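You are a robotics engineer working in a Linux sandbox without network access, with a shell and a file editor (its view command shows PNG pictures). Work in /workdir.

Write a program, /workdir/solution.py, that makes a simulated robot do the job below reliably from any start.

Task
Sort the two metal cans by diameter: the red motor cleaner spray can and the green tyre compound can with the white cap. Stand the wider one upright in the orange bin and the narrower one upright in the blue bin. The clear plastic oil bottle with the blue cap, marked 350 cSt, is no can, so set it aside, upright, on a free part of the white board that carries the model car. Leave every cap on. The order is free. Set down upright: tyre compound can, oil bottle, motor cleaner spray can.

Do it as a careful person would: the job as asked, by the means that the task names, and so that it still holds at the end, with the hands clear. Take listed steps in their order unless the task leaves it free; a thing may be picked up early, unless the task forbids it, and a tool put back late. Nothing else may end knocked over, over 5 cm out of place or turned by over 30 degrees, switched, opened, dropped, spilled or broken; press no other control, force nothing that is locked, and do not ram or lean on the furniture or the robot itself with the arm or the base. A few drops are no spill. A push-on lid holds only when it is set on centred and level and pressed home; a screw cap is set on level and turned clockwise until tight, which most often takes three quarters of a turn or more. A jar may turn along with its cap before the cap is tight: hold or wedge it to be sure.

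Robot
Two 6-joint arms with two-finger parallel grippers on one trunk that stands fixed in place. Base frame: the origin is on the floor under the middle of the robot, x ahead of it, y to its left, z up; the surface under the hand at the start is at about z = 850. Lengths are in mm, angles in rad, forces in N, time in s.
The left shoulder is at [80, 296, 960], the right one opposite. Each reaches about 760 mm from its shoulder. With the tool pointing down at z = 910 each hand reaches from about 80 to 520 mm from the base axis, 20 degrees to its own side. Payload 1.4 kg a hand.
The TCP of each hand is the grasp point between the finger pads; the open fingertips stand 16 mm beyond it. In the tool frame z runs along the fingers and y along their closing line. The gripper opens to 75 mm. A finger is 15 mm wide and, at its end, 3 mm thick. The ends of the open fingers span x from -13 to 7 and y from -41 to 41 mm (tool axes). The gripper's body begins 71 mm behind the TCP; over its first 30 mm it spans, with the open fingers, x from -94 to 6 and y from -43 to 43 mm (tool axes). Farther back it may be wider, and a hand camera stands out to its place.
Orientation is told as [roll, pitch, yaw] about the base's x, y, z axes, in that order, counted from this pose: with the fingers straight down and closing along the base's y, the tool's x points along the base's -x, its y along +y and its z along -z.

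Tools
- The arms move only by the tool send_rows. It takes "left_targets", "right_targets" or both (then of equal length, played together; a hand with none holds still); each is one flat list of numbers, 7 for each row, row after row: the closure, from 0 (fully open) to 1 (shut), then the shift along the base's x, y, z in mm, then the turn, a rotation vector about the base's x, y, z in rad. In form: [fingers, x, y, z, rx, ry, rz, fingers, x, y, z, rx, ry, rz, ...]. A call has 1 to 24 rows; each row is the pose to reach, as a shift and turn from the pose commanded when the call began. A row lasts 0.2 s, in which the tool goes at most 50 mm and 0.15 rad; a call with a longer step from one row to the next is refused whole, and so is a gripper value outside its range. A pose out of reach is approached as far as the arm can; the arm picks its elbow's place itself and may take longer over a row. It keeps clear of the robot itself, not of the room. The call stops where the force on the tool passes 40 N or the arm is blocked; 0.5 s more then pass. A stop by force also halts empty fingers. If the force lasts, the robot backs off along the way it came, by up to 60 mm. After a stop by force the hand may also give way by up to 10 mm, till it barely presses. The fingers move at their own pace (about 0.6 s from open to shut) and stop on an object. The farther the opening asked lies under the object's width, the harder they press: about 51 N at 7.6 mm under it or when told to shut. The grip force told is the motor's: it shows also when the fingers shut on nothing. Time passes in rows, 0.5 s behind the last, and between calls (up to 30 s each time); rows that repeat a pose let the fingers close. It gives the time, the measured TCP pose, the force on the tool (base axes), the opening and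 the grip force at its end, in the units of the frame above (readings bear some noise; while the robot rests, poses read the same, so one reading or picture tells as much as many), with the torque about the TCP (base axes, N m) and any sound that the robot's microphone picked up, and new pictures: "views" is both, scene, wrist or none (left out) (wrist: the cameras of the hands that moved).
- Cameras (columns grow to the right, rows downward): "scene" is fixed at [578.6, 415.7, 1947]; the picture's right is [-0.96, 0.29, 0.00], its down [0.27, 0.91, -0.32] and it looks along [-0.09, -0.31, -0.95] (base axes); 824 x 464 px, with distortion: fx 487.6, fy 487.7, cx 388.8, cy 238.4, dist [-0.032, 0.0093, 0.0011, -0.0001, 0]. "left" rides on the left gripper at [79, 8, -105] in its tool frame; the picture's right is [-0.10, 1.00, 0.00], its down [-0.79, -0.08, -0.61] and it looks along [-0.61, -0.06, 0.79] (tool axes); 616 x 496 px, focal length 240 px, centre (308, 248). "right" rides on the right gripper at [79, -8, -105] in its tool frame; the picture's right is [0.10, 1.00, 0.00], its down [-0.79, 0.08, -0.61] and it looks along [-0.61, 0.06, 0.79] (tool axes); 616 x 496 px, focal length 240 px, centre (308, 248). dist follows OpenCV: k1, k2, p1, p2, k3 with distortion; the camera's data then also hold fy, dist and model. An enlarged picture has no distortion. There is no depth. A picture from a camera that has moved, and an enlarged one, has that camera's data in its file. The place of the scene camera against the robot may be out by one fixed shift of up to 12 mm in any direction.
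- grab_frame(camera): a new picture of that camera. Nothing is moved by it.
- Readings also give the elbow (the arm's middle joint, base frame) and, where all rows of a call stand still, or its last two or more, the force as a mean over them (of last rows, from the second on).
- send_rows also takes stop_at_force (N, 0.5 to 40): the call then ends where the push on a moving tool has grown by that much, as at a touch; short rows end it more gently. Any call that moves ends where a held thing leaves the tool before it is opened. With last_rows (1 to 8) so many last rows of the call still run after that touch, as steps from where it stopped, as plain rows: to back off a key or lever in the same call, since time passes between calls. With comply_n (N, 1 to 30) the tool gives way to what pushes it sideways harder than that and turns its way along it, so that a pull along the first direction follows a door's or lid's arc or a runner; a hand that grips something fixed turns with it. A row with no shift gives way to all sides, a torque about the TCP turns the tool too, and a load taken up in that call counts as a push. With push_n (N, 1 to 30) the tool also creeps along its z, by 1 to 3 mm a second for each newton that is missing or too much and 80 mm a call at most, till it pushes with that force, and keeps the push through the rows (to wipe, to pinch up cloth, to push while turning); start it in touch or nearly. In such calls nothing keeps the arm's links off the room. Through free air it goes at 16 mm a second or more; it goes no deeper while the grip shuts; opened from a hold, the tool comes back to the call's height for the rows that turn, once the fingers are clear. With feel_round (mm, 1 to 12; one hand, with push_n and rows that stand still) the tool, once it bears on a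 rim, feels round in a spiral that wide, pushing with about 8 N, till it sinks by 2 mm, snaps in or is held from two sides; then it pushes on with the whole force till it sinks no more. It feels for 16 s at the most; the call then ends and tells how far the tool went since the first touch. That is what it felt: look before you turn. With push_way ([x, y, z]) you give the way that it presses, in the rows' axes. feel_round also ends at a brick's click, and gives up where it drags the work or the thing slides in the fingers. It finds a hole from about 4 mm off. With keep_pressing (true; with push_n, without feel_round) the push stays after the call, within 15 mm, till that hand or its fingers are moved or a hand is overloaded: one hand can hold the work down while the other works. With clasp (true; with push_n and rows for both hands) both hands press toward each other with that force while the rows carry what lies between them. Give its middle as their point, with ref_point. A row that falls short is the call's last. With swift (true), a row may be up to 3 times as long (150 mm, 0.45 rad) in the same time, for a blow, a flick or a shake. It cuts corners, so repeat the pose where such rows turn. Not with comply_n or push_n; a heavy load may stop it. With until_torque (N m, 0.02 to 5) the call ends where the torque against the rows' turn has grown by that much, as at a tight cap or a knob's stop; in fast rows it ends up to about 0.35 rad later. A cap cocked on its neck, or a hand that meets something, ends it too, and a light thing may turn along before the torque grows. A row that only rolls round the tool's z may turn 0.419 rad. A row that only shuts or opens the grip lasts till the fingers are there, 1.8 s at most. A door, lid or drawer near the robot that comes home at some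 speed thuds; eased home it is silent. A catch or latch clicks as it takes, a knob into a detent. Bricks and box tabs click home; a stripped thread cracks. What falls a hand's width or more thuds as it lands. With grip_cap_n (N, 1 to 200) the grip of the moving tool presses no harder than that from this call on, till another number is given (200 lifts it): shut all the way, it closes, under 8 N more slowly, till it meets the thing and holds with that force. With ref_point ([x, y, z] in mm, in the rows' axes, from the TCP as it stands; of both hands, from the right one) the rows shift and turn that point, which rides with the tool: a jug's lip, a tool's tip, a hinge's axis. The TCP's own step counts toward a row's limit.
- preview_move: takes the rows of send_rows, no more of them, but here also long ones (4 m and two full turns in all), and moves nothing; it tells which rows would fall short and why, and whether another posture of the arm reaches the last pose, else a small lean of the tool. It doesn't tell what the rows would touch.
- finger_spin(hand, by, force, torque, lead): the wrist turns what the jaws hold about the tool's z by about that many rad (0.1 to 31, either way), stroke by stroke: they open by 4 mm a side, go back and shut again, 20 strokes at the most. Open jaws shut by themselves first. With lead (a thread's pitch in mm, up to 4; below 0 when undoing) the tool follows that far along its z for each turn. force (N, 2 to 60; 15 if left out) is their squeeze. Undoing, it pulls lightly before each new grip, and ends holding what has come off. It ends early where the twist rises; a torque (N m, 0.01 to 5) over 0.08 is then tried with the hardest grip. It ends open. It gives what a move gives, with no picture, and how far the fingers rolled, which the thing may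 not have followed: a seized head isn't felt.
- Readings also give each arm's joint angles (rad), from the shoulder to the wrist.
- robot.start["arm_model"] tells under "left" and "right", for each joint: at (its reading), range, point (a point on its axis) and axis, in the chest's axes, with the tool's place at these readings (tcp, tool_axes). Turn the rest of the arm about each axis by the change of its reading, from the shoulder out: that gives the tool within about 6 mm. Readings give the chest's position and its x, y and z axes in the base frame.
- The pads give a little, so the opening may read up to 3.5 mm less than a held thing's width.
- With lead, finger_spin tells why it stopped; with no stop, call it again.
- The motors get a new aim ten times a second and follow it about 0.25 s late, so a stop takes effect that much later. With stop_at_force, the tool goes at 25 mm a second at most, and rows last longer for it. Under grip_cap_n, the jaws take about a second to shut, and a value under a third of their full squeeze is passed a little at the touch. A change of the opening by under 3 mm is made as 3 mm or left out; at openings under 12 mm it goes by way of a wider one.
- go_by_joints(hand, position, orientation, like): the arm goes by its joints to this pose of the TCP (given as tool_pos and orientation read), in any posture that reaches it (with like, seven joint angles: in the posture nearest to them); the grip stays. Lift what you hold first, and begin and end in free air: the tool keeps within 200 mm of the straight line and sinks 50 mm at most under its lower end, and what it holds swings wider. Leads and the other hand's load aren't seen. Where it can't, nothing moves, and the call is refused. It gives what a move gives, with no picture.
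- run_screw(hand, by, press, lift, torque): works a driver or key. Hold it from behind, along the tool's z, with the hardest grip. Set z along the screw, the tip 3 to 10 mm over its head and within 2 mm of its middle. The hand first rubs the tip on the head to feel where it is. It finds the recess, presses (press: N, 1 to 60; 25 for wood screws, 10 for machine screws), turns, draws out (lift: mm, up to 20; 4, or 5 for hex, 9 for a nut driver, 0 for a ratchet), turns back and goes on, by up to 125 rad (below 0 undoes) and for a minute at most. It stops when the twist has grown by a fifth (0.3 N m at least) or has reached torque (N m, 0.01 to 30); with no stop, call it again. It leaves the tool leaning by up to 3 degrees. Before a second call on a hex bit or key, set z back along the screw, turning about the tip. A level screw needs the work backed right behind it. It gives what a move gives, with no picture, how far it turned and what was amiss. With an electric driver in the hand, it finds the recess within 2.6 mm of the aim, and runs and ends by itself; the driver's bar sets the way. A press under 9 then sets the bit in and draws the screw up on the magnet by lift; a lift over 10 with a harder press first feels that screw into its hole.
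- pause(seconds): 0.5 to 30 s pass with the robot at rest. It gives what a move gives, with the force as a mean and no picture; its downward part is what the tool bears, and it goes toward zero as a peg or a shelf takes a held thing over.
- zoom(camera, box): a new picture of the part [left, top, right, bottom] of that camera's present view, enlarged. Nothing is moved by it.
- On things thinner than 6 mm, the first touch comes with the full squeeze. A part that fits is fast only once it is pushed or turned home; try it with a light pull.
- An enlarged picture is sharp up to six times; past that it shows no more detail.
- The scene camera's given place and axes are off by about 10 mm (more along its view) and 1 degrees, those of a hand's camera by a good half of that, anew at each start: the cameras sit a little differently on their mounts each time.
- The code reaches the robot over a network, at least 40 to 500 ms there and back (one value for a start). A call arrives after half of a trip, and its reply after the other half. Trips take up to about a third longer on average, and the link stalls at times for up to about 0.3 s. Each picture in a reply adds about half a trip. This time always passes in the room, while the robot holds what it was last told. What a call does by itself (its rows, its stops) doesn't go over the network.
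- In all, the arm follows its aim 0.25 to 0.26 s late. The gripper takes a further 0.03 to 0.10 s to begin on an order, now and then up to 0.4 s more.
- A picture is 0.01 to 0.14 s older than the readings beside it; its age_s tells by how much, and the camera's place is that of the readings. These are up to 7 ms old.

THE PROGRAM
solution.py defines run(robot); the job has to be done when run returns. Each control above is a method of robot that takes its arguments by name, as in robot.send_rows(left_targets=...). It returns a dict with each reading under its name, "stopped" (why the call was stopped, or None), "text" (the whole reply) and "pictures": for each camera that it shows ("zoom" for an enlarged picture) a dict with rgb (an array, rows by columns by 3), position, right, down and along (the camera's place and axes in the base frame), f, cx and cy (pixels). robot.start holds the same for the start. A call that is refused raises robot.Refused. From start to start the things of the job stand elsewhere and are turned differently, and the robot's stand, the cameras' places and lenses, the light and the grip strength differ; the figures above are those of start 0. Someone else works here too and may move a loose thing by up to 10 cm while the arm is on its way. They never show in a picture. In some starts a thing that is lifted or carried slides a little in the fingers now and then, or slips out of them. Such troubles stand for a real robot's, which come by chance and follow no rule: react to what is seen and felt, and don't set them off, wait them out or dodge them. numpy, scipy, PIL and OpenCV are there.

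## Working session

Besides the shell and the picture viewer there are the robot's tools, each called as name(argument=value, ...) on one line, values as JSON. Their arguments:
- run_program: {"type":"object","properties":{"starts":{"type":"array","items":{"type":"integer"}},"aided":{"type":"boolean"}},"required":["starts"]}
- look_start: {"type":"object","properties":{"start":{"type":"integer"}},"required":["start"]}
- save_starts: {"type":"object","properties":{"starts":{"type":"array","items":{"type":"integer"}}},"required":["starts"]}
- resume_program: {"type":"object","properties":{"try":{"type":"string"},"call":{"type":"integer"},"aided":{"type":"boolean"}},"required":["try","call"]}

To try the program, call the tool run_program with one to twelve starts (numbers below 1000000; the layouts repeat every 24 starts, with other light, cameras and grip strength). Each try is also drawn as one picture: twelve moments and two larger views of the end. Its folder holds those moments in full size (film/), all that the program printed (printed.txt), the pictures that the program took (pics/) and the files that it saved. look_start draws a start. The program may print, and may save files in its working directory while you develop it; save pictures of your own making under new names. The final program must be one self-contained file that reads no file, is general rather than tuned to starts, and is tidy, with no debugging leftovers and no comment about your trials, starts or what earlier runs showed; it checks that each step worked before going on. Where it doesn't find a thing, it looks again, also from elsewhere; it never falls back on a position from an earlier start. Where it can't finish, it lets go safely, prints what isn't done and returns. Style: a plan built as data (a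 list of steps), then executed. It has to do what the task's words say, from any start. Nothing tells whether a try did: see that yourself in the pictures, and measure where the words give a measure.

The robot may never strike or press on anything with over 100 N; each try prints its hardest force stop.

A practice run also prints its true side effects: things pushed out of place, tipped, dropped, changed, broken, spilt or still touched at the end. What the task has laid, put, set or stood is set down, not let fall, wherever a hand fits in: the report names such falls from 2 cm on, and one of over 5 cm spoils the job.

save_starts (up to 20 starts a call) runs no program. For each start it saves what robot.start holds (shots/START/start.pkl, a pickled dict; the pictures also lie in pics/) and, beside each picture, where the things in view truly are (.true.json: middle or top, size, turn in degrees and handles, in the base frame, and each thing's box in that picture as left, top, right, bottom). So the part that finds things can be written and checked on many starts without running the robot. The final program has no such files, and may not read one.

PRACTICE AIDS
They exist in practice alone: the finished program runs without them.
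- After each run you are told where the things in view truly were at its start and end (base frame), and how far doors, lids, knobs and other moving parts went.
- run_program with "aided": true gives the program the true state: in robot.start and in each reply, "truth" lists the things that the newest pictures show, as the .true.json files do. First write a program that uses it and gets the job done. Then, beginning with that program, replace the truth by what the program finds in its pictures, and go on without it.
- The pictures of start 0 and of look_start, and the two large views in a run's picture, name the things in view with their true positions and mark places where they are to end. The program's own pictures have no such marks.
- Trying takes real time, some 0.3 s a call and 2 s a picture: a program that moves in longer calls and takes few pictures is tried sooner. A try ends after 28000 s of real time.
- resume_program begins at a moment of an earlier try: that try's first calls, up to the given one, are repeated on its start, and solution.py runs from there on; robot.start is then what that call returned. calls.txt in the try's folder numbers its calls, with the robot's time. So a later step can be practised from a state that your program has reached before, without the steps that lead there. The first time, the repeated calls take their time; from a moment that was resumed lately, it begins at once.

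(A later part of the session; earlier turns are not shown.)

```bash
cd /workdir && sed -n 420,800p solution.py
```

```text
    return np.array([60.0, 300.0 * SIDE[side], 0.0])


def bearing(side, point):
    away = point - arm_base(side)
    return np.arctan2(away[1], away[0])


def aim(yaw, pitch):
    """The tool's axes with the fingers raised from straight down by pitch, toward yaw."""
    return about_z(yaw) @ turn([0, -pitch, 0]) @ DOWN


def strain(side, positions, rotations):
    """The cost of each tool pose: it grows near the arm's limits and is BLOCKED beyond them or at the trunk."""
    wrist = positions + rotations @ WRIST - arm_base(side)
    out = unit(wrist * [1, 1, 0])
    across = np.stack([-out[..., 1], out[..., 0], out[..., 2]], -1)
    along = rotations[..., 2]
    sway = np.abs(np.arcsin(np.clip((along * across).sum(-1), -1, 1)))
    pitch = np.arctan2((along * out).sum(-1), along[..., 2]) % (2 * np.pi)
    roll = np.abs(np.arctan2((rotations[..., 0] * across).sum(-1), (rotations[..., 1] * across).sum(-1)))
    ahead = (wrist * out).sum(-1) - SHOULDER_OUT - WRIST_LINK * np.sin(pitch)
    above = wrist[..., 2] - SHOULDER_HEIGHT - WRIST_LINK * np.cos(pitch)
    span = np.hypot(ahead, above)
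    upper = np.arctan2(ahead, above) - np.arccos(
        np.clip((UPPER_ARM ** 2 + span ** 2 - FOREARM ** 2) / (2 * UPPER_ARM * span), -1, 1))
    fore = np.arctan2(ahead - UPPER_ARM * np.sin(upper), above - UPPER_ARM * np.cos(upper))
    margin = np.min([(UPPER_ARM + FOREARM - 8 - span) / 200, (span - 120) / 200, upper + 1.45,
                     1.48 - np.abs(pitch - fore - FOREARM_BEND), 1.48 - sway, 2.0 - roll], axis=0)
    camera = positions + rotations @ CAMERA
    at_body = camera[..., 0] < np.interp(camera[..., 2], BODY_HEIGHTS, BODY_FRONT)
    return 3 * (sway + roll) + 600 * np.maximum(0.26 - margin, 0) ** 2 + BLOCKED * ((margin < 0) | at_body)


def within_reach(side, pose):
    """The pose, drawn in toward its arm's base as far as it takes to reach it with ease."""
    steps = np.arange(0, 250, 5)
    positions = pose.pos + np.outer(steps, unit((arm_base(side) - pose.pos) * [1, 1, 0]))
    costs = strain(side, positions, np.broadcast_to(pose.rot, (len(steps), 3, 3))) + 0.4 * steps
    return Pose(positions[costs.argmin()], pose.rot)


def straightened(side, pose):
    """The pose with the fingers pointing straight out from the arm's base, at an easy pitch near their own."""
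    return Pose(pose.pos, aim(bearing(side, pose.pos), np.clip(angle_between(pose.axis, -UP), 0.6, 1.3)))


def rest_pose(side):
    return Pose(arm_base(side) + [110, 240 * SIDE[side], 1130], aim(1.14 * SIDE[side], 0.7))


def halfway(side, start, end):
    """The pose midway between two, with each wrist joint turned half of its way."""
    wrists = np.array([pose.apply(WRIST) for pose in (start, end)])
    angles = [Rotation.from_matrix(about_z(-bearing(side, wrist)) @ pose.rot @ DOWN).as_euler("YXZ")
              for wrist, pose in zip(wrists, (start, end))]
    bend = Rotation.from_euler("YXZ", np.mean(angles, axis=0)).as_matrix()
    return Pose((start.pos + end.pos) / 2, about_z(bearing(side, wrists.mean(0))) @ bend @ DOWN)


def climb(side, pose, height, straighten):
    """The path from a pose up to a height."""
    top = Pose(np.r_[pose.pos[:2], height], pose.rot)
    if height <= pose.pos[2]:
        return [pose]
    if not straighten:
        return [pose, within_reach(side, top)]
    top = within_reach(side, straightened(side, top))
    return [pose, halfway(side, pose, top), top]


def paths(side, start, goal):
    """Paths between two poses, the simplest and lowest first.

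    They rise, cross, if need be on a curve or with the wrist straightened, and come down.
    """
    lowest = min(start.pos[2], goal.pos[2])
    for straighten, height in product((False, True), np.arange(lowest, max(lowest + 1, 1260), 25)):
        rise, descent = (climb(side, end, height, straighten) for end in (start, goal))
        middle = halfway(side, rise[-1], descent[-1])
        inward = unit((arm_base(side) - middle.pos) * [1, 1, 0])
        for detour in ([], [middle], [middle.shifted(70 * inward)], [middle.shifted(-70 * inward)]):
            yield rise + detour + descent[::-1]


def sweep(path):
    """Closely spaced positions and rotations along a path of poses."""
    positions, rotations = [], []
    for start, end in zip(path, path[1:]):
        shift, rotation = end.pos - start.pos, turn_between(start.rot, end.rot)
        share = np.linspace(0, 1, 2 + int(max(np.linalg.norm(shift) / 14, np.linalg.norm(rotation) / 0.1)))[:, None]
        positions.append(start.pos + share * shift)
        rotations.append(turn(share * rotation) @ start.rot)
    return np.concatenate(positions), np.concatenate(rotations)


def hand_balls(gap):
    """The hand as balls (x, y, z, radius, is a finger) in the tool frame."""
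    finger = [(2, 2, 11, 4), (-8, 2, 11, 4), (1, 3, -3, 5), (-16, 3, -5, 5), (-2, 7, -22, 8), (-28, 6, -24, 8),
              (-5, 11, -46, 13), (-35, 10, -48, 13), (-62, 6, -48, 10), (-85, 6, -60, 10)]
    balls = [(x, s * (gap / 2 + y), z, r, 1) for x, y, z, r in finger for s in (-1, 1)]
    balls += [(x, y, -84, 18, 0) for x in (-10, -45, -80) for y in (-30, 0, 30)]
    balls += [(-44, 0, z, r, 0) for z, r in ((-120, 35), (-165, 35), (-205, 42), (-245, 45))]
    balls += [(-100, 0, -166, 35, 0), (20, 0, -110, 8, 0), (50, 0, -110, 8, 0), (*CAMERA, 19, 0)]
    return np.array(balls, float)


def loaded_balls(shape, held):
    """The hand and the skin of what it holds, as balls."""
    angle, z = np.meshgrid(np.arange(10) * np.pi / 5, np.linspace(0, shape.height - 25, 5))
    points = held.apply(vectors(shape.radius * np.cos(angle), shape.radius * np.sin(angle), z).reshape(-1, 3))
    return np.vstack([hand_balls(2 * shape.radius), np.column_stack([points, np.tile([1, 0], (len(points), 1))])])


@dataclass
class Room:
    """What is in the way: upright pillars (x, y, radius, top), and a floor for all but the fingers."""

    pillars: np.ndarray
    floor: float

    def gaps(self, side, path, balls):
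        """The least gap that the balls keep on a path of tool poses, to the floor and to the pillars of each height.

        The gap to the floor is negative, too, where the path leaves the arm's reach.
        """
        positions, rotations = sweep(path)
        beyond = np.count_nonzero(strain(side, positions[1:], rotations[1:]) >= BLOCKED)
        if beyond > 3:
            return {TABLE: -200.0 - 3 * beyond}
        centres = positions[:, None] + balls[:, :3] @ rotations.transpose(0, 2, 1)
        bottoms = centres[..., 2] - balls[:, 3]
        gap = (bottoms - np.where(balls[:, 4] > 0, TABLE + 3, self.floor)).min()
        gaps = {TABLE: min(gap, WANTED_CLEARANCE) - 30 * beyond}
        radii = np.broadcast_to(balls[:, 3], bottoms.shape)
        for top in np.unique(self.pillars[:, 3]):
            group, low = self.pillars[self.pillars[:, 3] == top], bottoms < top + WANTED_CLEARANCE
            if low.any():
                beside = (cdist(centres[low][:, :2], group[:, :2]) - group[:, 2]).min(1)
                above = centres[low][:, 2] - top
                apart = np.where((beside > 0) & (above > 0), np.hypot(beside, above), np.maximum(beside, above))
                gaps[top] = min((apart - radii[low]).min(), WANTED_CLEARANCE)
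        return gaps

    def clearance(self, side, path, balls):
        return min(self.gaps(side, path, balls).values())

    def cost(self, side, path, balls):
        """The cost of the narrowest gap on a path, with more for coming near what is tall enough to topple."""
        gaps = self.gaps(side, path, balls)
        least = min(gaps.values())
        tall = min([WANTED_CLEARANCE] + [gap for top, gap in gaps.items() if top > TALL])
        return ((WANTED_CLEARANCE - least) ** 2 + 2 * (WANTED_CLEARANCE - tall) ** 2) / 30 + BLOCKED * (least < -2)

    def route(self, side, start, goal, balls):
        """The first clear path from start to goal or else the widest, and whether that will do."""
        best, widest = None, -np.inf
        attainable = min(self.clearance(side, [end, end], balls) for end in (start, goal))
        for path in paths(side, start, goal):
            gap = self.clearance(side, path, balls)
            if gap > max(attainable, 0) - 3:
                return path, True
            if gap > widest + 2:
                best, widest = path, gap
        return best, widest > min(attainable, 3) - 3


def behind_capsule(eye, points, start, end, radius):
    """Which points a rod of this radius hides from the eye."""
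    rays, rod, offset = points - eye, end - start, start - eye
    rr, rd, dd = (rays * rays).sum(-1), rays @ rod, rod @ rod
    along_rod = np.clip((rd * (rays @ offset) - rr * (offset @ rod)) / (rr * dd - rd * rd + 1e-9), 0, 1)
    nearest = offset + along_rod[..., None] * rod
    along_ray = np.clip((nearest * rays).sum(-1) / rr, 0, 1)
    return np.linalg.norm(nearest - along_ray[..., None] * rays, axis=-1) < radius


# ---------------------------------------------------------------- the hands


def centred(held):
    """A pose in the tool frame, as the shut fingers force it: midway between them and parallel to them."""
    return Pose(held.pos * [1, 0, 1], tipping(held.axis, held.axis * [1, 0, 1]) @ held.rot)


class Hand:
    """One arm. Poses are true poses: the motors' reading, corrected by what the camera has seen."""

    def __init__(self, robot, side, readings):
        self.robot, self.side, self.readings = robot, side, readings
        self.error = Pose(np.zeros(3))
        self.mount = None
        self.closure = 0.0
        self.load, self.held = None, None
        self.wall, self.pattern = None, None

    def read(self, readings=None):
        readings = readings or self.readings
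        rot = Rotation.from_euler("xyz", readings[self.side + "_orientation"]).as_matrix() @ DOWN
        return Pose(np.array(readings[self.side + "_tool_pos"], float), rot)

    @property
    def pose(self):
        return self.read() @ self.error

    @property
    def load_pose(self):
        return self.pose @ self.held

    @property
    def gap(self):
        return self.readings[self.side + "_finger_gap"]

    @property
    def resting(self):
        return np.linalg.norm(self.pose.pos - rest_pose(self.side).pos) < 30

    @property
    def hold(self):
        """How far below its shoulder the fingers still reach along the load."""
        (x, _, z), (dx, _, dz) = self.held.pos, self.held.axis
        lowest = max((x - FINGER_EDGE) / max(-dx, 0.1), (z - FINGER_END) / max(-dz, 0.1))
        return self.load.shape.shoulder - lowest

    def balls(self):
        return loaded_balls(self.load.shape, self.held) if self.load else hand_balls(self.gap)

    def note(self, reply):
        """Take in the readings after a move; a stop or a lost load is a Setback."""
        self.readings.update(reply)
        if self.load and self.gap < 8:
            name, self.load = self.load.name, None
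            raise Setback(f"the {name} slipped out of the hand")
        if reply["stopped"]:
            raise Setback(reply["stopped"])

    def send(self, rows, **options):
        """Play rows of shifts and turns."""
        targets = [float(value) for row in rows for value in (self.closure, *row)]
        self.note(self.robot.send_rows(**{self.side + "_targets": targets}, views="none", **options))

    def change_to(self, target):
        """The shift and the turn that take the hand to a pose."""
        start, end = self.read(), target @ self.error.inverse()
        return np.r_[end.pos - start.pos, turn_between(start.rot, end.rot)]

    def glide(self, change, step):
        """Make a change of pose in eased rows."""
        count = int(np.ceil(max(np.linalg.norm(change[:3]), 320 * np.linalg.norm(change[3:]), 1) / step))
        shares = np.cumsum([0, 0.5] + [1.0] * (count - 1) + [0.5]) / count
        for first in range(0, count + 1, 24):
            self.send(np.outer(shares[first + 1:first + 25] - shares[first], change))

    def move(self, target, step=35.0, tolerance=10.0):
        """Go straight to a pose and make up for the joints' friction; back off from what does not give way."""
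        for attempt in range(3):
            change = self.change_to(target)
            self.glide(change, step)
            offset = self.pose.pos - target.pos
            miss, push = np.linalg.norm(offset), unit(offset) @ self.readings[self.side + "_force"]
            if miss < tolerance:
                return
            if attempt and miss > 12 and push > 12 and offset[2] > -6:
                self.glide(-3 * change * [1, 1, 1, 0, 0, 0], step)
                raise Setback(f"something is in the way of the {self.side} hand")
        if miss > 50:
            raise Stuck(f"the {self.side} hand fell {miss:.0f} mm short")

    def follow(self, path, step=35.0):
        for waypoint in path:
            change = self.change_to(waypoint)
            if np.linalg.norm(change[:3]) > 6 or np.linalg.norm(change[3:]) > 0.04:
                self.move(waypoint, step)

    def rise(self, height):
        """Go straight up toward a height; where the robot's own body bars that, edge away from it."""
        outward = unit((self.pose.pos - arm_base(self.side)) * [1, 1, 0])
        for _ in range(5):
            self.glide(np.r_[-6, 0, max(height - self.pose.pos[2], 0), 0, 0, 0], 35)
            if self.pose.pos[2] > height - 65:
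                break
            self.glide(np.r_[18 * outward, 0, 0, 0], 35)

    def unwind(self, target):
        """Go to a pose by the joints, from a posture that rows cannot leave."""
        angles = Rotation.from_matrix(target.rot @ DOWN).as_euler("xyz")
        self.note(self.robot.go_by_joints(
            hand=self.side, position=target.pos.tolist(), orientation=angles.tolist(), like=EASY_POSTURE))

    def sink(self, rows, change=np.zeros(6)):
        """Creep down until the load bears on something, making a small change of pose; gives how far it sank."""
        height = self.pose.pos[2]
        shares = np.minimum(np.arange(1, rows + 1) / 4, 1)
        self.send(np.outer(shares, change), push_n=2, push_way=[0, 0, -1])
        return height - self.pose.pos[2]

    def set_gap(self, gap):
        self.closure = float(np.clip(1 - gap / OPEN, 0, 1))
        self.send(np.zeros((4, 6)))

    def view(self):
        reply = self.robot.grab_frame(camera=self.side)
        return View(reply["pictures"][self.side], self.pose @ self.mount @ self.read().inverse())

    def calibrate(self):
        """Find how the camera really sits on the hand from where it sees the open fingers."""
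        tries = []
        start = self.robot.start
        for reply, tool in ((self.robot.grab_frame(camera=self.side), self.read()), (start, self.read(start))):
            view = View(reply["pictures"][self.side])
            guess, = search(view, FINGERS, tool.pos + grid([-18] * 3, [18] * 3, 3), tool.rot, 2)
            seen, score = fit(view, FINGERS, guess, [8] * 3 + [0.01] * 3, prior=tool, reaches=(4, 3, 2, 1.5))
            tries.append((score, seen.inverse() @ tool))
        score, mount = max(tries, key=lambda found: found[0])
        self.mount = mount if score > SURE_FIT else Pose(np.zeros(3))

    def behind_palm(self, eye, points):
        tool = self.pose.inverse()
        start, ends = tool.apply(eye), tool.apply(points)
        share = (start[0] - FINGER_EDGE) / np.maximum(start[0] - ends[..., 0], 1e-6)
        return (share < 1) & (start[2] + share * (ends[..., 2] - start[2]) < 6 - PALM)

    def hides(self, eye, points):
        """Which points lie behind the palm, the fingers or the load, seen from the eye."""
        tool = self.pose.inverse()
        start, ends = tool.apply(eye), tool.apply(points)
        hidden = self.behind_palm(eye, points)
        if self.load:
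            hidden |= self.load.hides(eye, points, self.load_pose)
        for y in np.outer([-1, 1], [self.gap / 2 + 2, self.gap / 2 + 8]).ravel():
            share = (y - start[1]) / (ends[..., 1] - start[1] + 1e-6)
            x, z = (start[i] + share * (ends[..., i] - start[i]) for i in (0, 2))
            hidden |= (share > 0) & (share < 1) & (z < 19) & (x < 10) & (x > z - 35)
        return hidden

    def trust(self, seen, actual):
        """Correct the hand's pose so that something seen at one pose comes to lie at its actual one."""
        self.error = self.read().inverse() @ actual @ seen.inverse() @ self.pose

    def take(self, item):
        """Note how a container sits in the shut fingers, and what its wall looks like from the hand."""
        self.load, self.held = item, self.pose.inverse() @ item.pose
        pose, view = self.pose @ centred(self.held), self.view()
        wall = item.shape.wall(pose.inverse().apply(view.camera.pos))
        points = pose.apply(wall)
        self.wall = wall[(view.contains(view.project(points)) & ~self.behind_palm(view.camera.pos, points)).all(1)]
        self.pattern, = patterns(view, self.wall, pose.pos[None], pose.rot[None])

    def check_load(self, view, hidden):
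        """See how far the load has slid, by its edges and its print.

        A swing between the fingers shows poorly, so it needs a far better match unless it comes with a long slide.
        """
        def best(near, shifts, swings):
            found = []
            for lean in turn(np.outer(swings, closing)):
                positions = tool.pos + (near.pos - tool.pos + shifts @ axes) @ lean.T
                rotations = np.tile(lean @ near.rot, (len(shifts), 1, 1))
                scores = (match(view, shape, positions, rotations, 2.5, hidden)
                          + patterns(view, self.wall, positions, rotations) @ self.pattern) / 2
                long_slide = (expected.pos - positions) @ expected.axis > 15
                scores -= angle_between(rotations[0, :, 2], expected.axis) * np.where(long_slide, 0.2, 1)
                found.append((scores.max(), Pose(positions[scores.argmax()], rotations[0])))
            return max(found, key=lambda result: result[0])

        shape, tool = self.load.shape, self.pose
        expected = tool @ centred(self.held)
        if shape.seen_end_on(expected, view.camera.pos):
            return
        closing, overhang = tool.rot[:, 1], shape.height - self.held.inverse().pos[2]
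        axes = np.array([np.cross(closing, expected.axis), closing, expected.axis])
        _, guess = best(expected, grid([-24, -2, -overhang - 15], [24, 2, 12], 3), np.linspace(-0.4, 0.4, 5))
        score, guess = best(guess, grid([-3, -2, -2], [3, 2, 2], 1), np.linspace(-0.1, 0.1, 5))
        seen, _ = fit(view, shape, guess, [0.7, 4, 0.7, 0.06, 0.005, 0.005], hidden, pivot=tool.pos,
                      reaches=(3, 2, 1.5), axes=axes)
        if score > GOOD_FIT and not shape.seen_end_on(seen, view.camera.pos):
            self.held = tool.inverse() @ Pose(seen.pos, tipping(expected.axis, seen.axis) @ expected.rot)


# ---------------------------------------------------------------- the bench
```

```bash
cd /workdir && sed -n 800,1200p solution.py
```

```text
# ---------------------------------------------------------------- the bench

WORK_AREA = ([285, -660, TABLE], [740, 660, TABLE])
BARE_AREA = ([300, -640, TABLE], [530, 640, TABLE])
BOARD_AREA = ([620, -450, TABLE], [950, 450, TABLE])
BIN_FLOOR = 3.0
HAND_CAMERA_RANGE = 520.0
PATCH = 230.0
STAY_BONUS, CAP_BONUS = 0.12, 0.15
LYING_PENALTY, LEANING_PENALTY, MISS_PENALTY = 0.05, 0.15, 0.08
TURNS = about_z(np.arange(32) * np.pi / 16)
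SMALL_THINGS_TOP = TABLE + 48
CAR_TOP = TABLE + 85


def upright(pose):
    return angle_between(pose.axis, UP) < 0.25


@dataclass(eq=False)
class Thing:
    name: str
    shape: object
    colour: int
    grip_heights: tuple = ()
    pose: Pose = None
    last_seen: Pose = None
    diameter: float = 0.0
    goal: "Thing" = None
    sighted: bool = False
    missed_at: list = field(default_factory=list)
    failed_ways: list = field(default_factory=list)
    set_down: bool = False
    attempts: int = 0

    @property
    def standing(self):
        return upright(self.pose)

    @property
    def middle(self):
        return self.pose.apply(self.shape.height / 2 * UP)

    def covers(self, point, inset=0.0):
        """Whether a point is within a box's outline."""
        return bool(self.pose and (np.abs(self.pose.inverse().apply(point)[:2]) < self.shape.half - inset).all())

    def pillars(self, pose=None):
        """The room that it takes up, as upright pillars (x, y, radius, top)."""
        pose, shape = pose or self.pose, self.shape
        if isinstance(shape, Box):
            points = pose.apply(shape.rows[shape.rows[:, 2] == shape.height, :3])[:, :2]
            return np.unique(np.column_stack([points, np.tile([1, TABLE + shape.height], (len(points), 1))]), axis=0)
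        points = pose.apply(np.outer(np.linspace(0, shape.height, 9), UP))
        top = points[:, 2].max() + shape.radius * np.hypot(*pose.axis[:2])
        return np.column_stack([points[:, :2], np.tile([shape.radius, top], (9, 1))])

    def hides(self, eye, points, pose=None):
        """Which points it hides from the eye."""
        pose, shape = pose or self.pose, self.shape
        if isinstance(shape, Box):
            eye, points = pose.inverse().apply(eye), pose.inverse().apply(points)
            z = points[..., 2:]
            at_rim = points + (eye - points) * np.maximum(shape.height - z, 0) / (eye[2] - z)
            return np.not_equal(*((np.abs(part[..., :2]) < shape.half).all(-1) for part in (points, at_rim)))
        ends = pose.apply(np.outer([0.4 * shape.radius, shape.height - shape.radius], UP))
        return behind_capsule(eye, points, *ends, shape.radius + 3)


class Bench:
    """What stands where, as the scene camera shows it."""

    def __init__(self, robot):
        self.robot = robot
        self.spray_can = Thing("motor cleaner spray can", SPRAY_CAN, RED, grip_heights=(122,))
        self.tyre_can = Thing("tyre compound can", TYRE_CAN, GREEN, grip_heights=(36, 45, 54))
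        self.bottle = Thing("oil bottle", OIL_BOTTLE, BLUE, grip_heights=(44, 54, 64))
        self.orange_bin, self.blue_bin = Thing("orange bin", ORANGE_BIN, ORANGE), Thing("blue bin", BLUE_BIN, BLUE)
        self.board, self.cup = Thing("white board", BOARD, LIGHT), Thing("clear cup", CLEAR_CUP, HAZE)
        self.items = [self.tyre_can, self.spray_can, self.bottle]
        self.bins = [self.orange_bin, self.blue_bin]
        self.correction = None
        self.overview, self.first_overview, self.patch_views = None, None, {}
        self.board_spots = []
        self.clutter = np.zeros((0, 4))

    def room(self, without=None, poses=None, floor=SMALL_THINGS_TOP):
        """Everything in the way, with one thing left out and some at other poses."""
        things = [thing for thing in self.items + self.bins + [self.cup] if thing.pose and thing is not without]
        pillars = [thing.pillars((poses or {}).get(thing)) for thing in things]
        return Room(np.vstack([self.clutter] + pillars), floor)

    def support(self, point):
        """The height of what a thing at this point rests on."""
        if self.board.covers(point):
            return TABLE + BOARD.height
        return TABLE + BIN_FLOOR * any(parts_bin.covers(point) for parts_bin in self.bins)

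    def hidden_in(self, view, *left_out):
        """A test for the points that other things hide, apart from those left out."""
        others = [thing for thing in self.items + self.bins if thing.pose and thing not in left_out]
        return lambda points: np.any([np.zeros(points.shape[:-1], bool)]
                                     + [thing.hides(view.camera.pos, points) for thing in others], axis=0)

    def take_overview(self):
        """A new picture from the scene camera, whose place is checked against the robot's chest plate."""
        reply = self.robot.grab_frame(camera="scene")
        picture = reply["pictures"]["scene"]
        if self.correction is None:
            view, plate = View(picture), CHEST_PLATE_POSE
            guess, = search(view, CHEST_PLATE, plate.pos + grid([-80, -80, 0], [80, 80, 0], 4), plate.rot, 6)
            seen, score = fit(view, CHEST_PLATE, guess, [9, 9, 14] + [0.017] * 3, prior=plate,
                              pivot=view.camera.pos, reaches=(20, 15, 10, 8, 6, 4, 3))
            self.correction = plate @ seen.inverse() if score > GOOD_FIT else Pose(np.zeros(3))
        self.overview, self.patch_views = View(picture, self.correction), {}
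        self.first_overview = self.first_overview or self.overview
        self.overview.compare(self.first_overview)

    def close_up(self, point, extent):
        """An enlarged view of what lies within this extent of a point."""
        view = self.overview
        half = max(38, extent * view.pixels_per_mm(point))
        centre = np.clip(view.project(point), 10, view.size - 10)
        box = np.r_[np.maximum(centre - half, 0), np.minimum(centre + half, view.size)]
        reply = self.robot.zoom(camera="scene", box=[int(value) for value in box])
        return View(reply["pictures"]["zoom"], self.correction)

    def patches(self, points):
        """The points in groups, each with an enlarged view of its part of the bench."""
        corner = np.array(WORK_AREA[0]) - 1
        cells = (points - corner) // PATCH
        for cell in map(tuple, np.unique(cells, axis=0)):
            if cell not in self.patch_views:
                self.patch_views[cell] = self.close_up(corner + np.add(cell, [0.5, 0.5, 0.3]) * PATCH, PATCH)
            yield self.patch_views[cell], points[(cells == cell).all(1)]

    def guesses(self, thing, hand_view):
        """Lists of poses that a thing may have: where it was, then the best matches standing, then tipped.

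        Once a hand's camera has seen it, the scene camera looks for it only where the bench has changed.
        """
        def best(count, turns, rise):
            found = [(rate(view, shape, pose, 2.5) + CAP_BONUS * shape.cap_evidence(view, pose), pose)
                     for view, part in patches
                     for pose in search(view, shape, part + rise * UP, turns, 2.5, 3, height=shape.height / 2)]
            return [pose for _, pose in sorted(found, key=lambda result: -result[0])[:count]]

        shape, view = thing.shape, hand_view or self.overview
        if thing.last_seen:
            yield [thing.last_seen]
        if thing is self.board:
            yield search(view, shape, grid(*BOARD_AREA, 12), about_z(np.linspace(-0.3, 0.3, 11)), 10, count=3)
            return
        points = grid(*WORK_AREA, 3 if thing in self.items else 7)
        if hand_view:
            points = points[np.linalg.norm(points - view.camera.pos, axis=1) < HAND_CAMERA_RANGE]
        elif thing.sighted:
            points = points[view.tint(CHANGED, points + 0.4 * shape.height * UP, shape.radius + 5) > 0.12]
        if thing in self.bins:
            points = points[view.tint(thing.colour, points + 30 * UP, 50) > 0.03]
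            yield search(view, shape, points, TURNS[:16], 6, 3)
            return
        for other in self.items:
            if other is not thing and other.pose:
                points = points[np.linalg.norm((points - other.middle)[:, :2], axis=1) > 30]
        patches = [(view, points)] if hand_view else list(self.patches(points))
        yield best(4, np.eye(3), shape.height / 2)
        if thing.last_seen and not hand_view:
            yield [pose for tilt, count in ((np.pi / 2, 3), (1.15, 2), (0.5, 1)) for pose in best(
                count, TURNS @ turn([0, tilt, 0]), shape.radius * np.sin(tilt) + shape.height / 2 * np.cos(tilt))]

    def inspect(self, thing, guess, view):
        """Fit a thing near a guessed pose; gives the pose and its score."""
        shape, hidden = thing.shape, self.hidden_in(view, thing)
        middle = guess.apply(shape.height / 2 * UP)
        sine, cosine = np.hypot(*guess.axis[:2]), abs(guess.axis[2])
        if isinstance(shape, Box):
            middle[2] = TABLE + shape.height / 2
            turns = about_z(np.arctan2(guess.rot[1, 0], guess.rot[0, 0]) + np.linspace(-12, 12, 9) / shape.radius)
            slack = [10, 10, 1, 0.005, 0.005, 0.1]
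        elif sine < 0.25:
            middle[2] = self.support(middle) + shape.height / 2
            turns, slack = np.eye(3), [10, 10, 1, 0.035, 0.035, 0]
        else:
            middle[2] = self.support(middle) + shape.radius * sine + shape.height / 2 * cosine
            turns = about_z(np.linspace(-0.15, 0.15, 5)) @ guess.rot
            slack = [10, 10, 1 + 15 * sine * cosine, 0.02 + 0.3 * cosine, 0.02 + 0.3 * cosine, 0.2]
        points = middle + grid([-20, -20, 0], [20, 20, 0], 2.5)
        guess, = search(view, shape, points, turns, 2.5, 1, hidden, shape.height / 2)
        pivot = guess.pos if sine < 0.25 else guess.apply(shape.height / 2 * UP)
        pose, score = fit(view, shape, guess, slack, hidden, pivot=pivot, reaches=(6, 4, 3, 2, 1.5))
        if isinstance(shape, Round):
            score += CAP_BONUS * shape.cap_evidence(view, pose)
        return pose, score

    def find(self, thing, hand_view=None):
        """Look for a thing in the overview and in close-ups of it, or else in a hand's view."""
        shape = thing.shape
        extent = max(shape.radius, shape.height / 3) + 55
        thing.last_seen = thing.pose or thing.last_seen
        best = (SURE_FIT if hand_view else GOOD_FIT, None, None)
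        undisturbed = (thing.set_down or not thing.attempts) and thing.last_seen and upright(thing.last_seen)
        for guesses in self.guesses(thing, hand_view):
            stayed = False
            for guess in guesses:
                view = hand_view or self.close_up(guess.apply(shape.height / 2 * UP), extent)
                pose, score = self.inspect(thing, guess, view)
                stayed = guess is thing.last_seen and np.linalg.norm(pose.pos - guess.pos) < 15
                misses = sum(np.linalg.norm(pose.pos - place) < 15 for place in thing.missed_at)
                score += STAY_BONUS * stayed - MISS_PENALTY * misses
                if not upright(guess):
                    if upright(pose) or shape.seen_end_on(pose, view.camera.pos):
                        continue
                    by_bin = any(parts_bin.covers(pose.apply(shape.height / 2 * UP), -15) for parts_bin in self.bins)
                    score -= LYING_PENALTY if by_bin or abs(pose.axis[2]) < 0.25 else LEANING_PENALTY
                best = max(best, (score, pose, view), key=lambda result: result[0])
            if stayed and undisturbed and best[0] > SURE_FIT:
                break
        _, thing.pose, view = best
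        if thing in self.items and thing.pose and thing.standing and not thing.diameter:
            thing.diameter = self.measure(thing, view)

    @staticmethod
    def measure(thing, view):
        """A standing container's diameter, from how large it appears."""
        scales = np.linspace(0.8, 1.25, 46)
        top = thing.pose.apply(thing.shape.height * 0.85 * UP)
        positions = thing.pose.pos + np.outer(1 / scales - 1, top - view.camera.pos)
        scores = match(view, thing.shape, positions, np.tile(thing.pose.rot, (len(scales), 1, 1)), 1.0)
        return 2 * thing.shape.radius * scales[scores.argmax()]

    def map_cup(self):
        """Find the clear cup that stands on the bare part of the bench."""
        def verified(guess):
            view = self.close_up(guess.apply(CLEAR_CUP.height * UP), 160)
            pose, = search(view, CLEAR_CUP, guess.pos + grid([-15, -15, 0], [15, 15, 0], 1.5), np.eye(3), 2)
            return rate(view, CLEAR_CUP, pose, 2), pose

        if self.cup.pose and verified(self.cup.pose)[0] > SURE_FIT:
            return
        points = self.free_points(grid(*BARE_AREA, 3), 15, self.cup)
        guesses = search(self.overview, CLEAR_CUP, points, np.eye(3), 3, count=4)
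        score, pose = max(map(verified, guesses), key=lambda result: result[0])
        if score > (SURE_FIT if self.cup.pose else GOOD_FIT):
            self.cup.pose = pose

    def map_board(self):
        """Note what stands on the board, and the free spots on it that are nearest to the robot."""
        pose, cell = self.board.pose, 3.0
        view = self.close_up(pose.apply([-70, 0, BOARD.height]), 230)
        x, y = np.meshgrid(*(np.arange(-half + 4, half - 3, cell) for half in BOARD.half), indexing="ij")
        points = pose.apply(vectors(x, y, BOARD.height))
        pixels = view.project(points)
        light, shown = view.sample(LIGHT, pixels), view.contains(pixels)
        coloured = np.max([view.sample(channel, pixels) for channel in (RED, BLUE, YELLOW)], axis=0) > 0.2
        free = shown & ~coloured & (light > 0.68 * np.percentile(light[shown], 85))
        taken = ndimage.binary_opening(~free, np.ones((2, 2)))
        unknown = points[::2, ::2][(taken & ~self.hidden_in(view)(points))[::2, ::2]]
        self.clutter = np.array([(*point[:2], 4, CAR_TOP) for point in unknown]).reshape(-1, 4)
        if self.bottle.pose:
            taken &= ~self.bottle.hides(view.camera.pos, points)
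        space = ndimage.distance_transform_edt(np.pad(~taken, 1))[1:-1, 1:-1] * cell
        peaks = (space > 30) & (space >= np.minimum(ndimage.maximum_filter(space, (1, 15)), 42))
        self.board_spots = []
        for spot in points[peaks][np.argsort(points[peaks][:, 0] - 2 * np.minimum(space[peaks], 42))]:
            if len(self.board_spots) < 8 and all(np.linalg.norm(spot - other) > 22 for other in self.board_spots):
                self.board_spots.append(spot)

    def free_points(self, points, space, without):
        """Those of the points that have this much space round them, with one thing left out."""
        pillars = self.room(without).pillars
        apart = np.concatenate([(cdist(part[:, :2], pillars[:, :2]) - pillars[:, 2]).min(1, initial=np.inf)
                                for part in np.array_split(points, 20)])
        return points[apart > space]

    def survey(self):
        self.take_overview()
        for thing in [self.board] + self.items + self.bins:
            self.find(thing)

    def map_surroundings(self):
        self.map_cup()
        if self.board.pose:
            self.map_board()

    def missing(self):
        return [thing for thing in [self.board] + self.items + self.bins if thing.pose is None]

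    def assign_goals(self):
        """The wider can goes to the orange bin, the narrower to the blue one, the bottle to the board."""
        narrower, wider = sorted((self.spray_can, self.tyre_can), key=lambda can: can.diameter or 2 * can.shape.radius)
        wider.goal, narrower.goal, self.bottle.goal = self.orange_bin, self.blue_bin, self.board

    def in_place(self, item):
        """Whether a container is seen standing in or on its goal."""
        inset = item.shape.radius - (0 if item.goal is self.board else 6)
        return bool(item.pose and item.goal and item.standing and item.goal.covers(item.pose.pos, inset))


# ---------------------------------------------------------------- choosing how to do each job

LOOK_OUT = 130.0
CARRY_HEIGHT = TABLE + 88
WORKING_FLOOR, LOWEST_FLOOR = TABLE + 30, TABLE + 5
STOP_AREA = ([350, -500, TABLE], [490, 500, TABLE])
LYING = turn([0, np.pi / 2, 0])


@dataclass
class Move:
    """How a container is taken to its goal, or to a stop on the way if goal is None."""

    item: Thing
    side: str
    grasp: Pose
    target: Pose
    goal: Thing
    floor: float
    cost: float


def backed(pose, distance):
    return pose.shifted(-distance * pose.axis)


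def jaw_opening(item):
    return min(OPEN, 2 * item.shape.radius + 26)


def release_opening(item):
    return min(OPEN, 2 * item.shape.radius + 14)


def cheapest(options, *extra_costs):
    """The (cost, option) that is lowest once each extra_cost(option), which is never negative, is added."""
    best = (BLOCKED, None)
    for cost, option in sorted(options, key=lambda pair: pair[0]):
        for extra_cost in extra_costs:
            if cost < best[0]:
                cost += extra_cost(option)
        if cost < best[0]:
            best = (cost, option)
    return best


def hover(side, target, held, back=0.0, aside=0.0):
    """The tool's pose with its load at carrying height over a target, or back and aside from there."""
    tool = target @ held.inverse()
    forward = unit(tool.axis * [1, 1, 0])
    shift = (CARRY_HEIGHT - target.pos[2]) * UP - back * forward + aside * np.cross(UP, forward)
    return within_reach(side, tool.shifted(shift))


def viewpoint(hand, move, room):
    """A pose near the target from which the hand's camera sees the goal past the load."""
    def extra_cost(pose):
        return room.cost(hand.side, [pose, above], hand.balls())

    above = hover(hand.side, move.target, hand.held)
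    aside = 3 * max(hand.load.shape.radius - 10, 0) * (move.goal.shape is not BOARD)
    options = []
    for share in (1, -1, 0.6, -0.6, 0):
        pose = hover(hand.side, move.target, hand.held, back=45, aside=share * aside)
        options.append((12 * (1 - abs(share)) + 0.02 * np.linalg.norm(pose.pos - hand.pose.pos), pose))
    return cheapest(options, extra_cost)[1] or above


def way_out(side, start, balls, room):
    """Two poses that draw the open fingers straight back from what they held, and upward if something stands behind."""
    ways = [[backed(start, first), within_reach(side, backed(start, back).shifted(rise * UP))]
            for first, back, rise in ((35, 100, 0), (35, 60, 60), (35, 70, 0), (15, 15, 100))]
    return max(ways, key=lambda way: min(room.clearance(side, [start] + way, balls), 10))


def grips(item):
    """The ways to hold a container, as (cost, tool pose in the container's frame).

    A low grip is the safer one, and the palm has to stay clear of the container's top.
    """
    if item.standing:
        return [(10 * abs(pitch - 0.7) + (height - min(item.grip_heights)), Pose(height * UP, aim(0, pitch)))
                for height in item.grip_heights for pitch in np.arange(0.4, 1.25, 0.1)
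                if (item.shape.height - height) * np.cos(pitch) + 15 * np.sin(pitch) < PALM - 6]
    point = np.array([-5.0, 0.0, max(item.grip_heights)])
    return [(5 * abs(pitch - 1.2), Pose(point, aim(0, pitch) @ about_z(flip)))
            for pitch in np.arange(0.55, 2.5, 0.15) for flip in (0, np.pi)]


def destinations(side, bench, item, poses=None):
    """Where a container may be set down, as (cost, pose, goal).

    A free spot serves as a stop when it has first to be stood up, turned, or brought within the other arm's reach.
    """
    shape, goal, found = item.shape, item.goal, []
    if item.standing:
        others = [other.pillars((poses or {}).get(other)) for other in bench.items if other.pose and other is not item]
        others = np.vstack([np.zeros((0, 4))] + others)
        places = bench.board_spots if goal is bench.board else [goal.pose.pos + BIN_FLOOR * UP]
        for rank, place in enumerate(places):
            if (np.linalg.norm(others[:, :2] - place[:2], axis=1) > others[:, 2] + shape.radius + 2).all():
                found += [(0.5 * rank, Pose(place, rot), goal) for rot in TURNS]
```

```bash
cd /workdir && sed -n 1200,1580p solution.py; cp solution.py final_v3.py
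```

```text
                found += [(0.5 * rank, Pose(place, rot), goal) for rot in TURNS]
    for spot in bench.free_points(grid(*STOP_AREA, 45), shape.radius + 30, item):
        if bench.support(spot) > TABLE:
            continue
        if item.standing:
            gain = np.linalg.norm(item.pose.pos - goal.pose.pos) - np.linalg.norm(spot - goal.pose.pos)
            found += [(200 - 0.1 * gain, Pose(spot, rot), None) for rot in TURNS if gain > 60]
            continue
        away = 0.05 * np.linalg.norm(spot - item.middle)
        found += [(away, Pose(spot, rot), None) for rot in TURNS]
        for rot in TURNS[::2] @ LYING:
            askew = angle_between(rot[:, 2], (arm_base(side) - spot) * [1, 1, 0])
            lying = Pose(spot + shape.radius * UP - shape.height / 2 * rot[:, 2], rot)
            found.append((200 + away + 30 * askew, lying, None))
    return found


def plan_target(side, item, held, places, room):
    """The best (cost, (target, goal)) among the places for a container that is held like this."""
    def extra_cost(option):
        tool = option[0] @ grip
        above = hover(side, option[0], held)
        cost = room.cost(side, [above, tool, backed(tool, 80)], hand_balls(release_opening(item)))
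        if not item.standing and cost < BLOCKED:
            cost += room.cost(side, [above, tool.shifted(30 * UP)], loaded_balls(item.shape, held))
        return cost

    grip, balls = held.inverse(), hand_balls(release_opening(item))
    if not places:
        return BLOCKED, None
    positions, rotations = (np.array([getattr(pose, part) for _, pose, _ in places]) for part in ("pos", "rot"))
    positions, rotations = positions + rotations @ grip.pos, rotations @ grip.rot
    bottoms = positions[:, 2:] + rotations[:, 2] @ balls[:, :3].T - balls[:, 3]
    too_low = (bottoms[:, balls[:, 4] == 0] < room.floor - 2).any(1) | (bottoms < TABLE).any(1)
    costs = strain(side, positions, rotations) + BLOCKED * too_low
    options = [(cost + more, (pose, goal)) for (cost, pose, goal), more in zip(places, costs) if more < BLOCKED]
    return cheapest(sorted(options, key=lambda pair: pair[0])[:60], extra_cost)


def plan_move(bench, item, poses=None, floor=WORKING_FLOOR):
    """The best Move for a container, with the other things at these poses; None if there is none."""
    def known_cost(option):
        return BLOCKED * (targets.get(option[:2], (0,))[0] >= BLOCKED)

    def grasp_cost(option):
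        side, _, grasp = option
        raised = within_reach(side, grasp.shifted(50 * UP))
        return room.cost(side, [backed(grasp, LOOK_OUT), grasp, raised], hand_balls(jaw_opening(item)))

    def target_cost(option):
        side, way, _ = option
        if (side, way) not in targets:
            targets[side, way] = plan_target(side, item, ways[way][1].inverse(), places[side], room)
        return targets[side, way][0]

    def travel_cost(option):
        side, way, grasp = option
        held, (_, (target, _)) = ways[way][1].inverse(), targets[side, way]
        lifted = within_reach(side, grasp.shifted((CARRY_HEIGHT - item.pose.pos[2]) * UP))
        trips = ((whole_room, rest_pose(side), backed(grasp, LOOK_OUT), hand_balls(jaw_opening(item))),
                 (room, lifted, hover(side, target, held), loaded_balls(item.shape, held)))
        return sum(space.cost(side, space.route(side, start, end, balls)[0], balls)
                   for space, start, end, balls in trips)

    floor = floor if item.standing else LOWEST_FLOOR
    room, whole_room = bench.room(item, poses, floor), bench.room(None, poses, floor)
    places = {side: destinations(side, bench, item, poses) for side in SIDE}
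    ways, targets = grips(item), {}
    options = []
    for way, (cost, grip) in enumerate(ways):
        rotations = item.pose.rot @ TURNS
        positions, rotations = item.pose.pos + rotations @ grip.pos, rotations @ grip.rot
        repeats = sum(rotations[:, :, 2] @ axis > 0.96 for axis in item.failed_ways)
        for side in SIDE:
            costs = cost + 8 * repeats + strain(side, positions, rotations) + BLOCKED * (rotations[:, 2, 2] > 0)
            options += [(costs[i], (side, way, Pose(positions[i], rotations[i])))
                        for i in np.flatnonzero(costs < BLOCKED)]
    cost, best = cheapest(options, known_cost, grasp_cost, target_cost, travel_cost)
    if best is None:
        return plan_move(bench, item, poses, LOWEST_FLOOR) if floor > LOWEST_FLOOR else None
    side, way, grasp = best
    return Move(item, side, grasp, *targets[side, way][1], floor, cost + 100 * (floor == LOWEST_FLOOR))


def choose_order(bench, items):
    """The containers that can be moved, in the order in which they are least in one another's way."""
    moves = {}

    def outcome(order):
        cost, poses = 0.0, {}
        for item in order:
            key = (item, frozenset(poses))
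            if key not in moves:
                moves[key] = plan_move(bench, item, poses)
            if moves[key]:
                cost, poses = cost + moves[key].cost - BLOCKED, {**poses, item: moves[key].target}
        return cost, list(poses)

    return min(map(outcome, permutations(items)), key=lambda result: result[0])[1]


# ---------------------------------------------------------------- the steps

MOST_ATTEMPTS = 9
MOST_SETBACKS = 40
LEAST_HOLD = 11.0


class Worker:
    """The robot at the bench. Each public method is a step, which raises a Setback if it did not work."""

    def __init__(self, robot):
        readings = dict(robot.start)
        self.hands = {side: Hand(robot, side, readings) for side in SIDE}
        self.bench = Bench(robot)
        self.hand, self.move, self.origin = None, None, None

    def _travel(self, hand, goal, must=False):
        """Go to a pose by a clear way or, if the hand must get there, by the best there is."""
        for floor in (SMALL_THINGS_TOP, LOWEST_FLOOR):
            path, clear = self.bench.room(hand.load, floor=floor).route(hand.side, hand.pose, goal, hand.balls())
            if clear:
                break
        if not clear and not must:
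            raise Setback(f"there is no clear way for the {hand.side} hand")
        hand.follow(path[1:], step=22 if hand.load else 35)

    def _sight(self, thing, limit, view=None, faint=False):
        """Find a thing with the hand's camera within a limit of its place, and correct the hand's pose by it."""
        hand, shape = self.hand, thing.shape
        view = view or hand.view()
        focus = self.move.target.pos if hand.load else thing.middle
        behind_others = self.bench.hidden_in(view, thing, hand.load)

        def hidden(points):
            far = np.linalg.norm(points - focus, axis=-1) > 190
            return far | hand.hides(view.camera.pos, points) | behind_others(points)

        boxy = isinstance(shape, Box)
        window = 110 if thing in self.bench.bins and limit > 20 else 1.5 * limit
        lean = 0.01 if not boxy and shape.seen_end_on(thing.pose, view.camera.pos) else 0.04
        slack = [8, 8, 8, lean, lean, lean if boxy or not thing.standing else 0.015]
        points = thing.pose.pos + grid([-window, -window, -16], [window, window, 16], 4)
        found = []
        for guess in [thing.pose] + search(view, shape, points, thing.pose.rot, 4 if boxy else 3, 2, hidden):
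            seen, score = fit(view, shape, guess, slack, hidden, prior=thing.pose, pivot=hand.pose.apply(WRIST))
            found.append((seen, score, np.linalg.norm((seen.apply(thing.pose.inverse().apply(focus)) - focus)[:2])))
        seen, score, offset = max(found, key=lambda result: result[1] - 0.1 * result[2] / window)
        if score < (WEAK_FIT if faint or not thing.standing else GOOD_FIT) or offset > limit:
            return False
        hand.trust(seen, thing.pose)
        thing.sighted = True
        return True

    def _check_load(self):
        hand, view = self.hand, self.hand.view()
        behind_others = self.bench.hidden_in(view, hand.load)
        hand.check_load(view, lambda points: behind_others(points) | hand.behind_palm(view.camera.pos, points))
        return view

    def _line_up(self, height):
        """Hold the load just over its target; tells whether the goal is still seen there."""
        hand, goal = self.hand, self.move.goal
        above = self.move.target.shifted(height * UP)
        for _ in range(3):
            hand.move(above @ hand.held.inverse(), step=15, tolerance=6)
            view = self._check_load()
            if goal and not self._sight(goal, 12, view, faint=True):
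                return False
            if np.linalg.norm((hand.load_pose.pos - above.pos)[:2]) < 5:
                break
        return True

    def _lower(self, target, goal=None):
        """Let the load down until it bears on something; gives how far above the target that is."""
        hand = self.hand
        height = hand.load_pose.pos[2] - target.pos[2]
        for _ in range(8):
            rows = 11 if height > 45 else 6 + int(max(height, 0) / 3)
            change = hand.change_to(target.shifted(height * UP) @ hand.held.inverse()) * (height > 12)
            sunk = hand.sink(rows, change)
            view = self._check_load()
            if goal and height - sunk > 12:
                self._sight(goal, 8, view, faint=True)
            height = hand.load_pose.pos[2] - target.pos[2]
            if sunk < 2.5:
                break
        return height

    def _let_go(self, target):
        hand, item = self.hand, self.hand.load
        item.pose = Pose(np.r_[hand.load_pose.pos[:2], target.pos[2]], target.rot)
        hand.load = None
        hand.set_gap(release_opening(item))

    def unfold(self):
        """Raise the hands straight out from among the things and turn them forward."""
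        for side, hand in self.hands.items():
            hand.rise(TABLE + 135)
            start = hand.pose
            raised = within_reach(side, Pose(np.r_[start.pos[:2] - [9, 0], 1090], aim(bearing(side, start.pos), 0.7)))
            try:
                hand.move(raised)
            except Stuck:
                hand.unwind(raised)

    def retire(self):
        """Take the hands to the sides, out of the scene camera's view."""
        for hand in self.hands.values():
            try:
                if not hand.resting:
                    self._travel(hand, rest_pose(hand.side), must=True)
            except Stuck:
                hand.unwind(rest_pose(hand.side))

    def calibrate(self):
        for hand in self.hands.values():
            hand.calibrate()

    def survey(self):
        """Find everything; look again for what is missing, then with each hand's camera."""
        bench = self.bench
        bench.survey()
        if bench.missing():
            bench.survey()
        for side, self.hand in self.hands.items():
            if not bench.missing():
                break
            self._travel(self.hand, Pose(np.array([250.0, 230.0 * SIDE[side], 1060.0]), aim(0, 0.4)))
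            any(self._sight(thing, 35) for thing in bench.items + bench.bins if thing.pose)
            view = self.hand.view()
            for thing in bench.missing():
                bench.find(thing, view)
            self.retire()
        bench.map_surroundings()
        bench.assign_goals()

    def approach(self, item):
        """Choose the hand and the grip, and go to where its camera has the container in view."""
        item.attempts += 1
        self.move = plan_move(self.bench, item) if item.pose and item.goal.pose else None
        if self.move is None:
            if item.pose and not item.standing:
                item.missed_at.append(item.pose.pos)
            raise Setback(f"there is no clear way to take the {item.name}")
        item.failed_ways.append(self.move.grasp.axis)
        self.hand = hand = self.hands[self.move.side]
        hand.closure = 1 - jaw_opening(item) / OPEN
        self._travel(hand, backed(self.move.grasp, LOOK_OUT))
        if not self._sight(item, 28 if item.attempts == 1 else 40):
            item.missed_at.append(item.pose.pos)
            item.diameter = 0.0
            raise Setback(f"the {item.name} is not where it was")

    def grasp(self, item):
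        """Close in by stages, looking at each, and grip. From close by it may show too little; then the grip tells."""
        hand = self.hand
        for distance in (85, 50, 25, 0):
            target = backed(self.move.grasp, distance)
            for _ in range(3):
                hand.move(target, step=15, tolerance=6 + distance / 15)
                if not self._sight(item, 10) and distance > (0 if item.standing else 50):
                    raise Setback(f"the {item.name} is not where it was")
                miss = target.inverse().apply(hand.pose.pos)
                if abs(miss[1]) < 2 + distance / 20 and np.linalg.norm(miss) < 4.5 + distance / 8:
                    break
        hand.set_gap(0)
        if abs(hand.gap + 1.5 - 2 * item.shape.radius) > 6:
            raise Setback(f"the fingers closed to {hand.gap:.0f} mm, not on the {item.name}")
        hand.take(item)
        self.origin, item.set_down = item.pose, False

    def lift(self, item):
        hand = self.hand
        level = tipping(item.pose.axis, UP) if item.standing else np.eye(3)
        hand.move(Pose(item.pose.pos + 25 * UP, level @ item.pose.rot) @ hand.held.inverse(), step=12)
        hand.move(within_reach(hand.side, hand.pose.shifted((CARRY_HEIGHT - hand.load_pose.pos[2]) * UP)), step=20)
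        self._check_load()
        if item.standing and hand.hold < LEAST_HOLD:
            raise Setback(f"the {item.name} has slid too far in the fingers to be carried")

    def carry(self, item):
        """Bring the load over its place, following the goal if that has been moved."""
        hand, bench, move = self.hand, self.bench, self.move
        for attempt in range(4):
            room = bench.room(without=item, floor=move.floor)
            _, found = plan_target(hand.side, item, hand.held, destinations(hand.side, bench, item), room)
            if found is None:
                raise Setback(f"there is no clear way to set the {item.name} down")
            move.target, move.goal = found
            if move.goal is None:
                self._travel(hand, hover(hand.side, move.target, hand.held))
                self._line_up(45)
                return
            self._travel(hand, viewpoint(hand, move, room))
            on_board = move.goal is bench.board
            if self._sight(move.goal, 55 if attempt else 40 if on_board else 25, self._check_load()):
                if self._line_up(25 if on_board else 62) or attempt >= 2:
                    return
                hand.move(hover(hand.side, move.target, hand.held), step=15)
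            elif not on_board:
                bench.take_overview()
                bench.find(move.goal)
                if move.goal.pose is None:
                    break
        raise Setback(f"the {item.goal.name} is not where it was")

    def set_down(self, item):
        move = self.move
        if self._lower(move.target, move.goal) > (21 if move.goal else 30):
            raise Setback(f"the {item.name} met something above its place")
        self._let_go(move.target)
        item.set_down, item.failed_ways = move.goal is not None, []

    def withdraw(self):
        hand, self.hand = self.hand, None
        if hand and not hand.resting:
            room = self.bench.room(without=self.move and self.move.item)
            first, second = way_out(hand.side, hand.pose, hand.balls(), room)
            hand.move(first, step=10, tolerance=20)
            hand.move(second, step=20, tolerance=20)

    def confirm(self, item):
        if self.move.goal and not self.bench.in_place(item):
            raise Setback(f"the {item.name} does not stand in its place")

    def put_back(self):
        """Set a load down where it came from or, should that have failed, where it is; open the hand."""
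        hand = self.hand
        if hand and hand.load:
            self._check_load()
            origin, self.origin, load = self.origin, None, hand.load_pose
            target = origin or Pose(np.r_[load.pos[:2], self.bench.support(load.pos)], load.rot)
            if np.linalg.norm((load.pos - target.pos)[:2]) > 25:
                self._travel(hand, hover(hand.side, target, hand.held), must=True)
            if self._lower(target) > 21 and origin:
                raise Setback(f"the {hand.load.name} could not be put back")
            self._let_go(target)
        elif hand and hand.closure == 1:
            hand.set_gap(min(hand.gap + 25, OPEN))


# ---------------------------------------------------------------- the plan

OPENING = [("unfold",), ("retire",), ("calibrate",), ("survey",)]
RECOVERY = [("put_back",), ("withdraw",), ("retire",), ("survey",)]


def steps_for(item):
    return [("approach", item), ("grasp", item), ("lift", item), ("carry", item), ("set_down", item),
            ("withdraw",), ("retire",), ("survey",), ("confirm", item)]


def build_plan(bench):
    """The steps that remain: first for the containers that stand, then for any that has fallen over."""
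    waiting = [item for item in bench.items if item.pose and item.goal.pose and item.attempts < MOST_ATTEMPTS
               and not (item.set_down and bench.in_place(item))]
    order = choose_order(bench, [item for item in waiting if item.standing])
    order += [item for item in waiting if not item.standing]
    return [step for item in order for step in steps_for(item)]


def run(robot):
    worker = Worker(robot)
    plan, setbacks = OPENING, 0
    while plan and setbacks < MOST_SETBACKS:
        try:
            for action, *arguments in plan:
                getattr(worker, action)(*arguments)
            plan = build_plan(worker.bench)
        except (Setback, robot.Refused) as setback:
            print(f"Setback: {setback}.")
            plan, setbacks = RECOVERY if worker.bench.overview else OPENING, setbacks + 1
    for item in worker.bench.items:
        if worker.bench.in_place(item):
            print(f"Done: the {item.name} ({item.diameter:.0f} mm across) stands in its place, the {item.goal.name}.")
        else:
            print(f"NOT done: the {item.name} does not stand in its place.")
```

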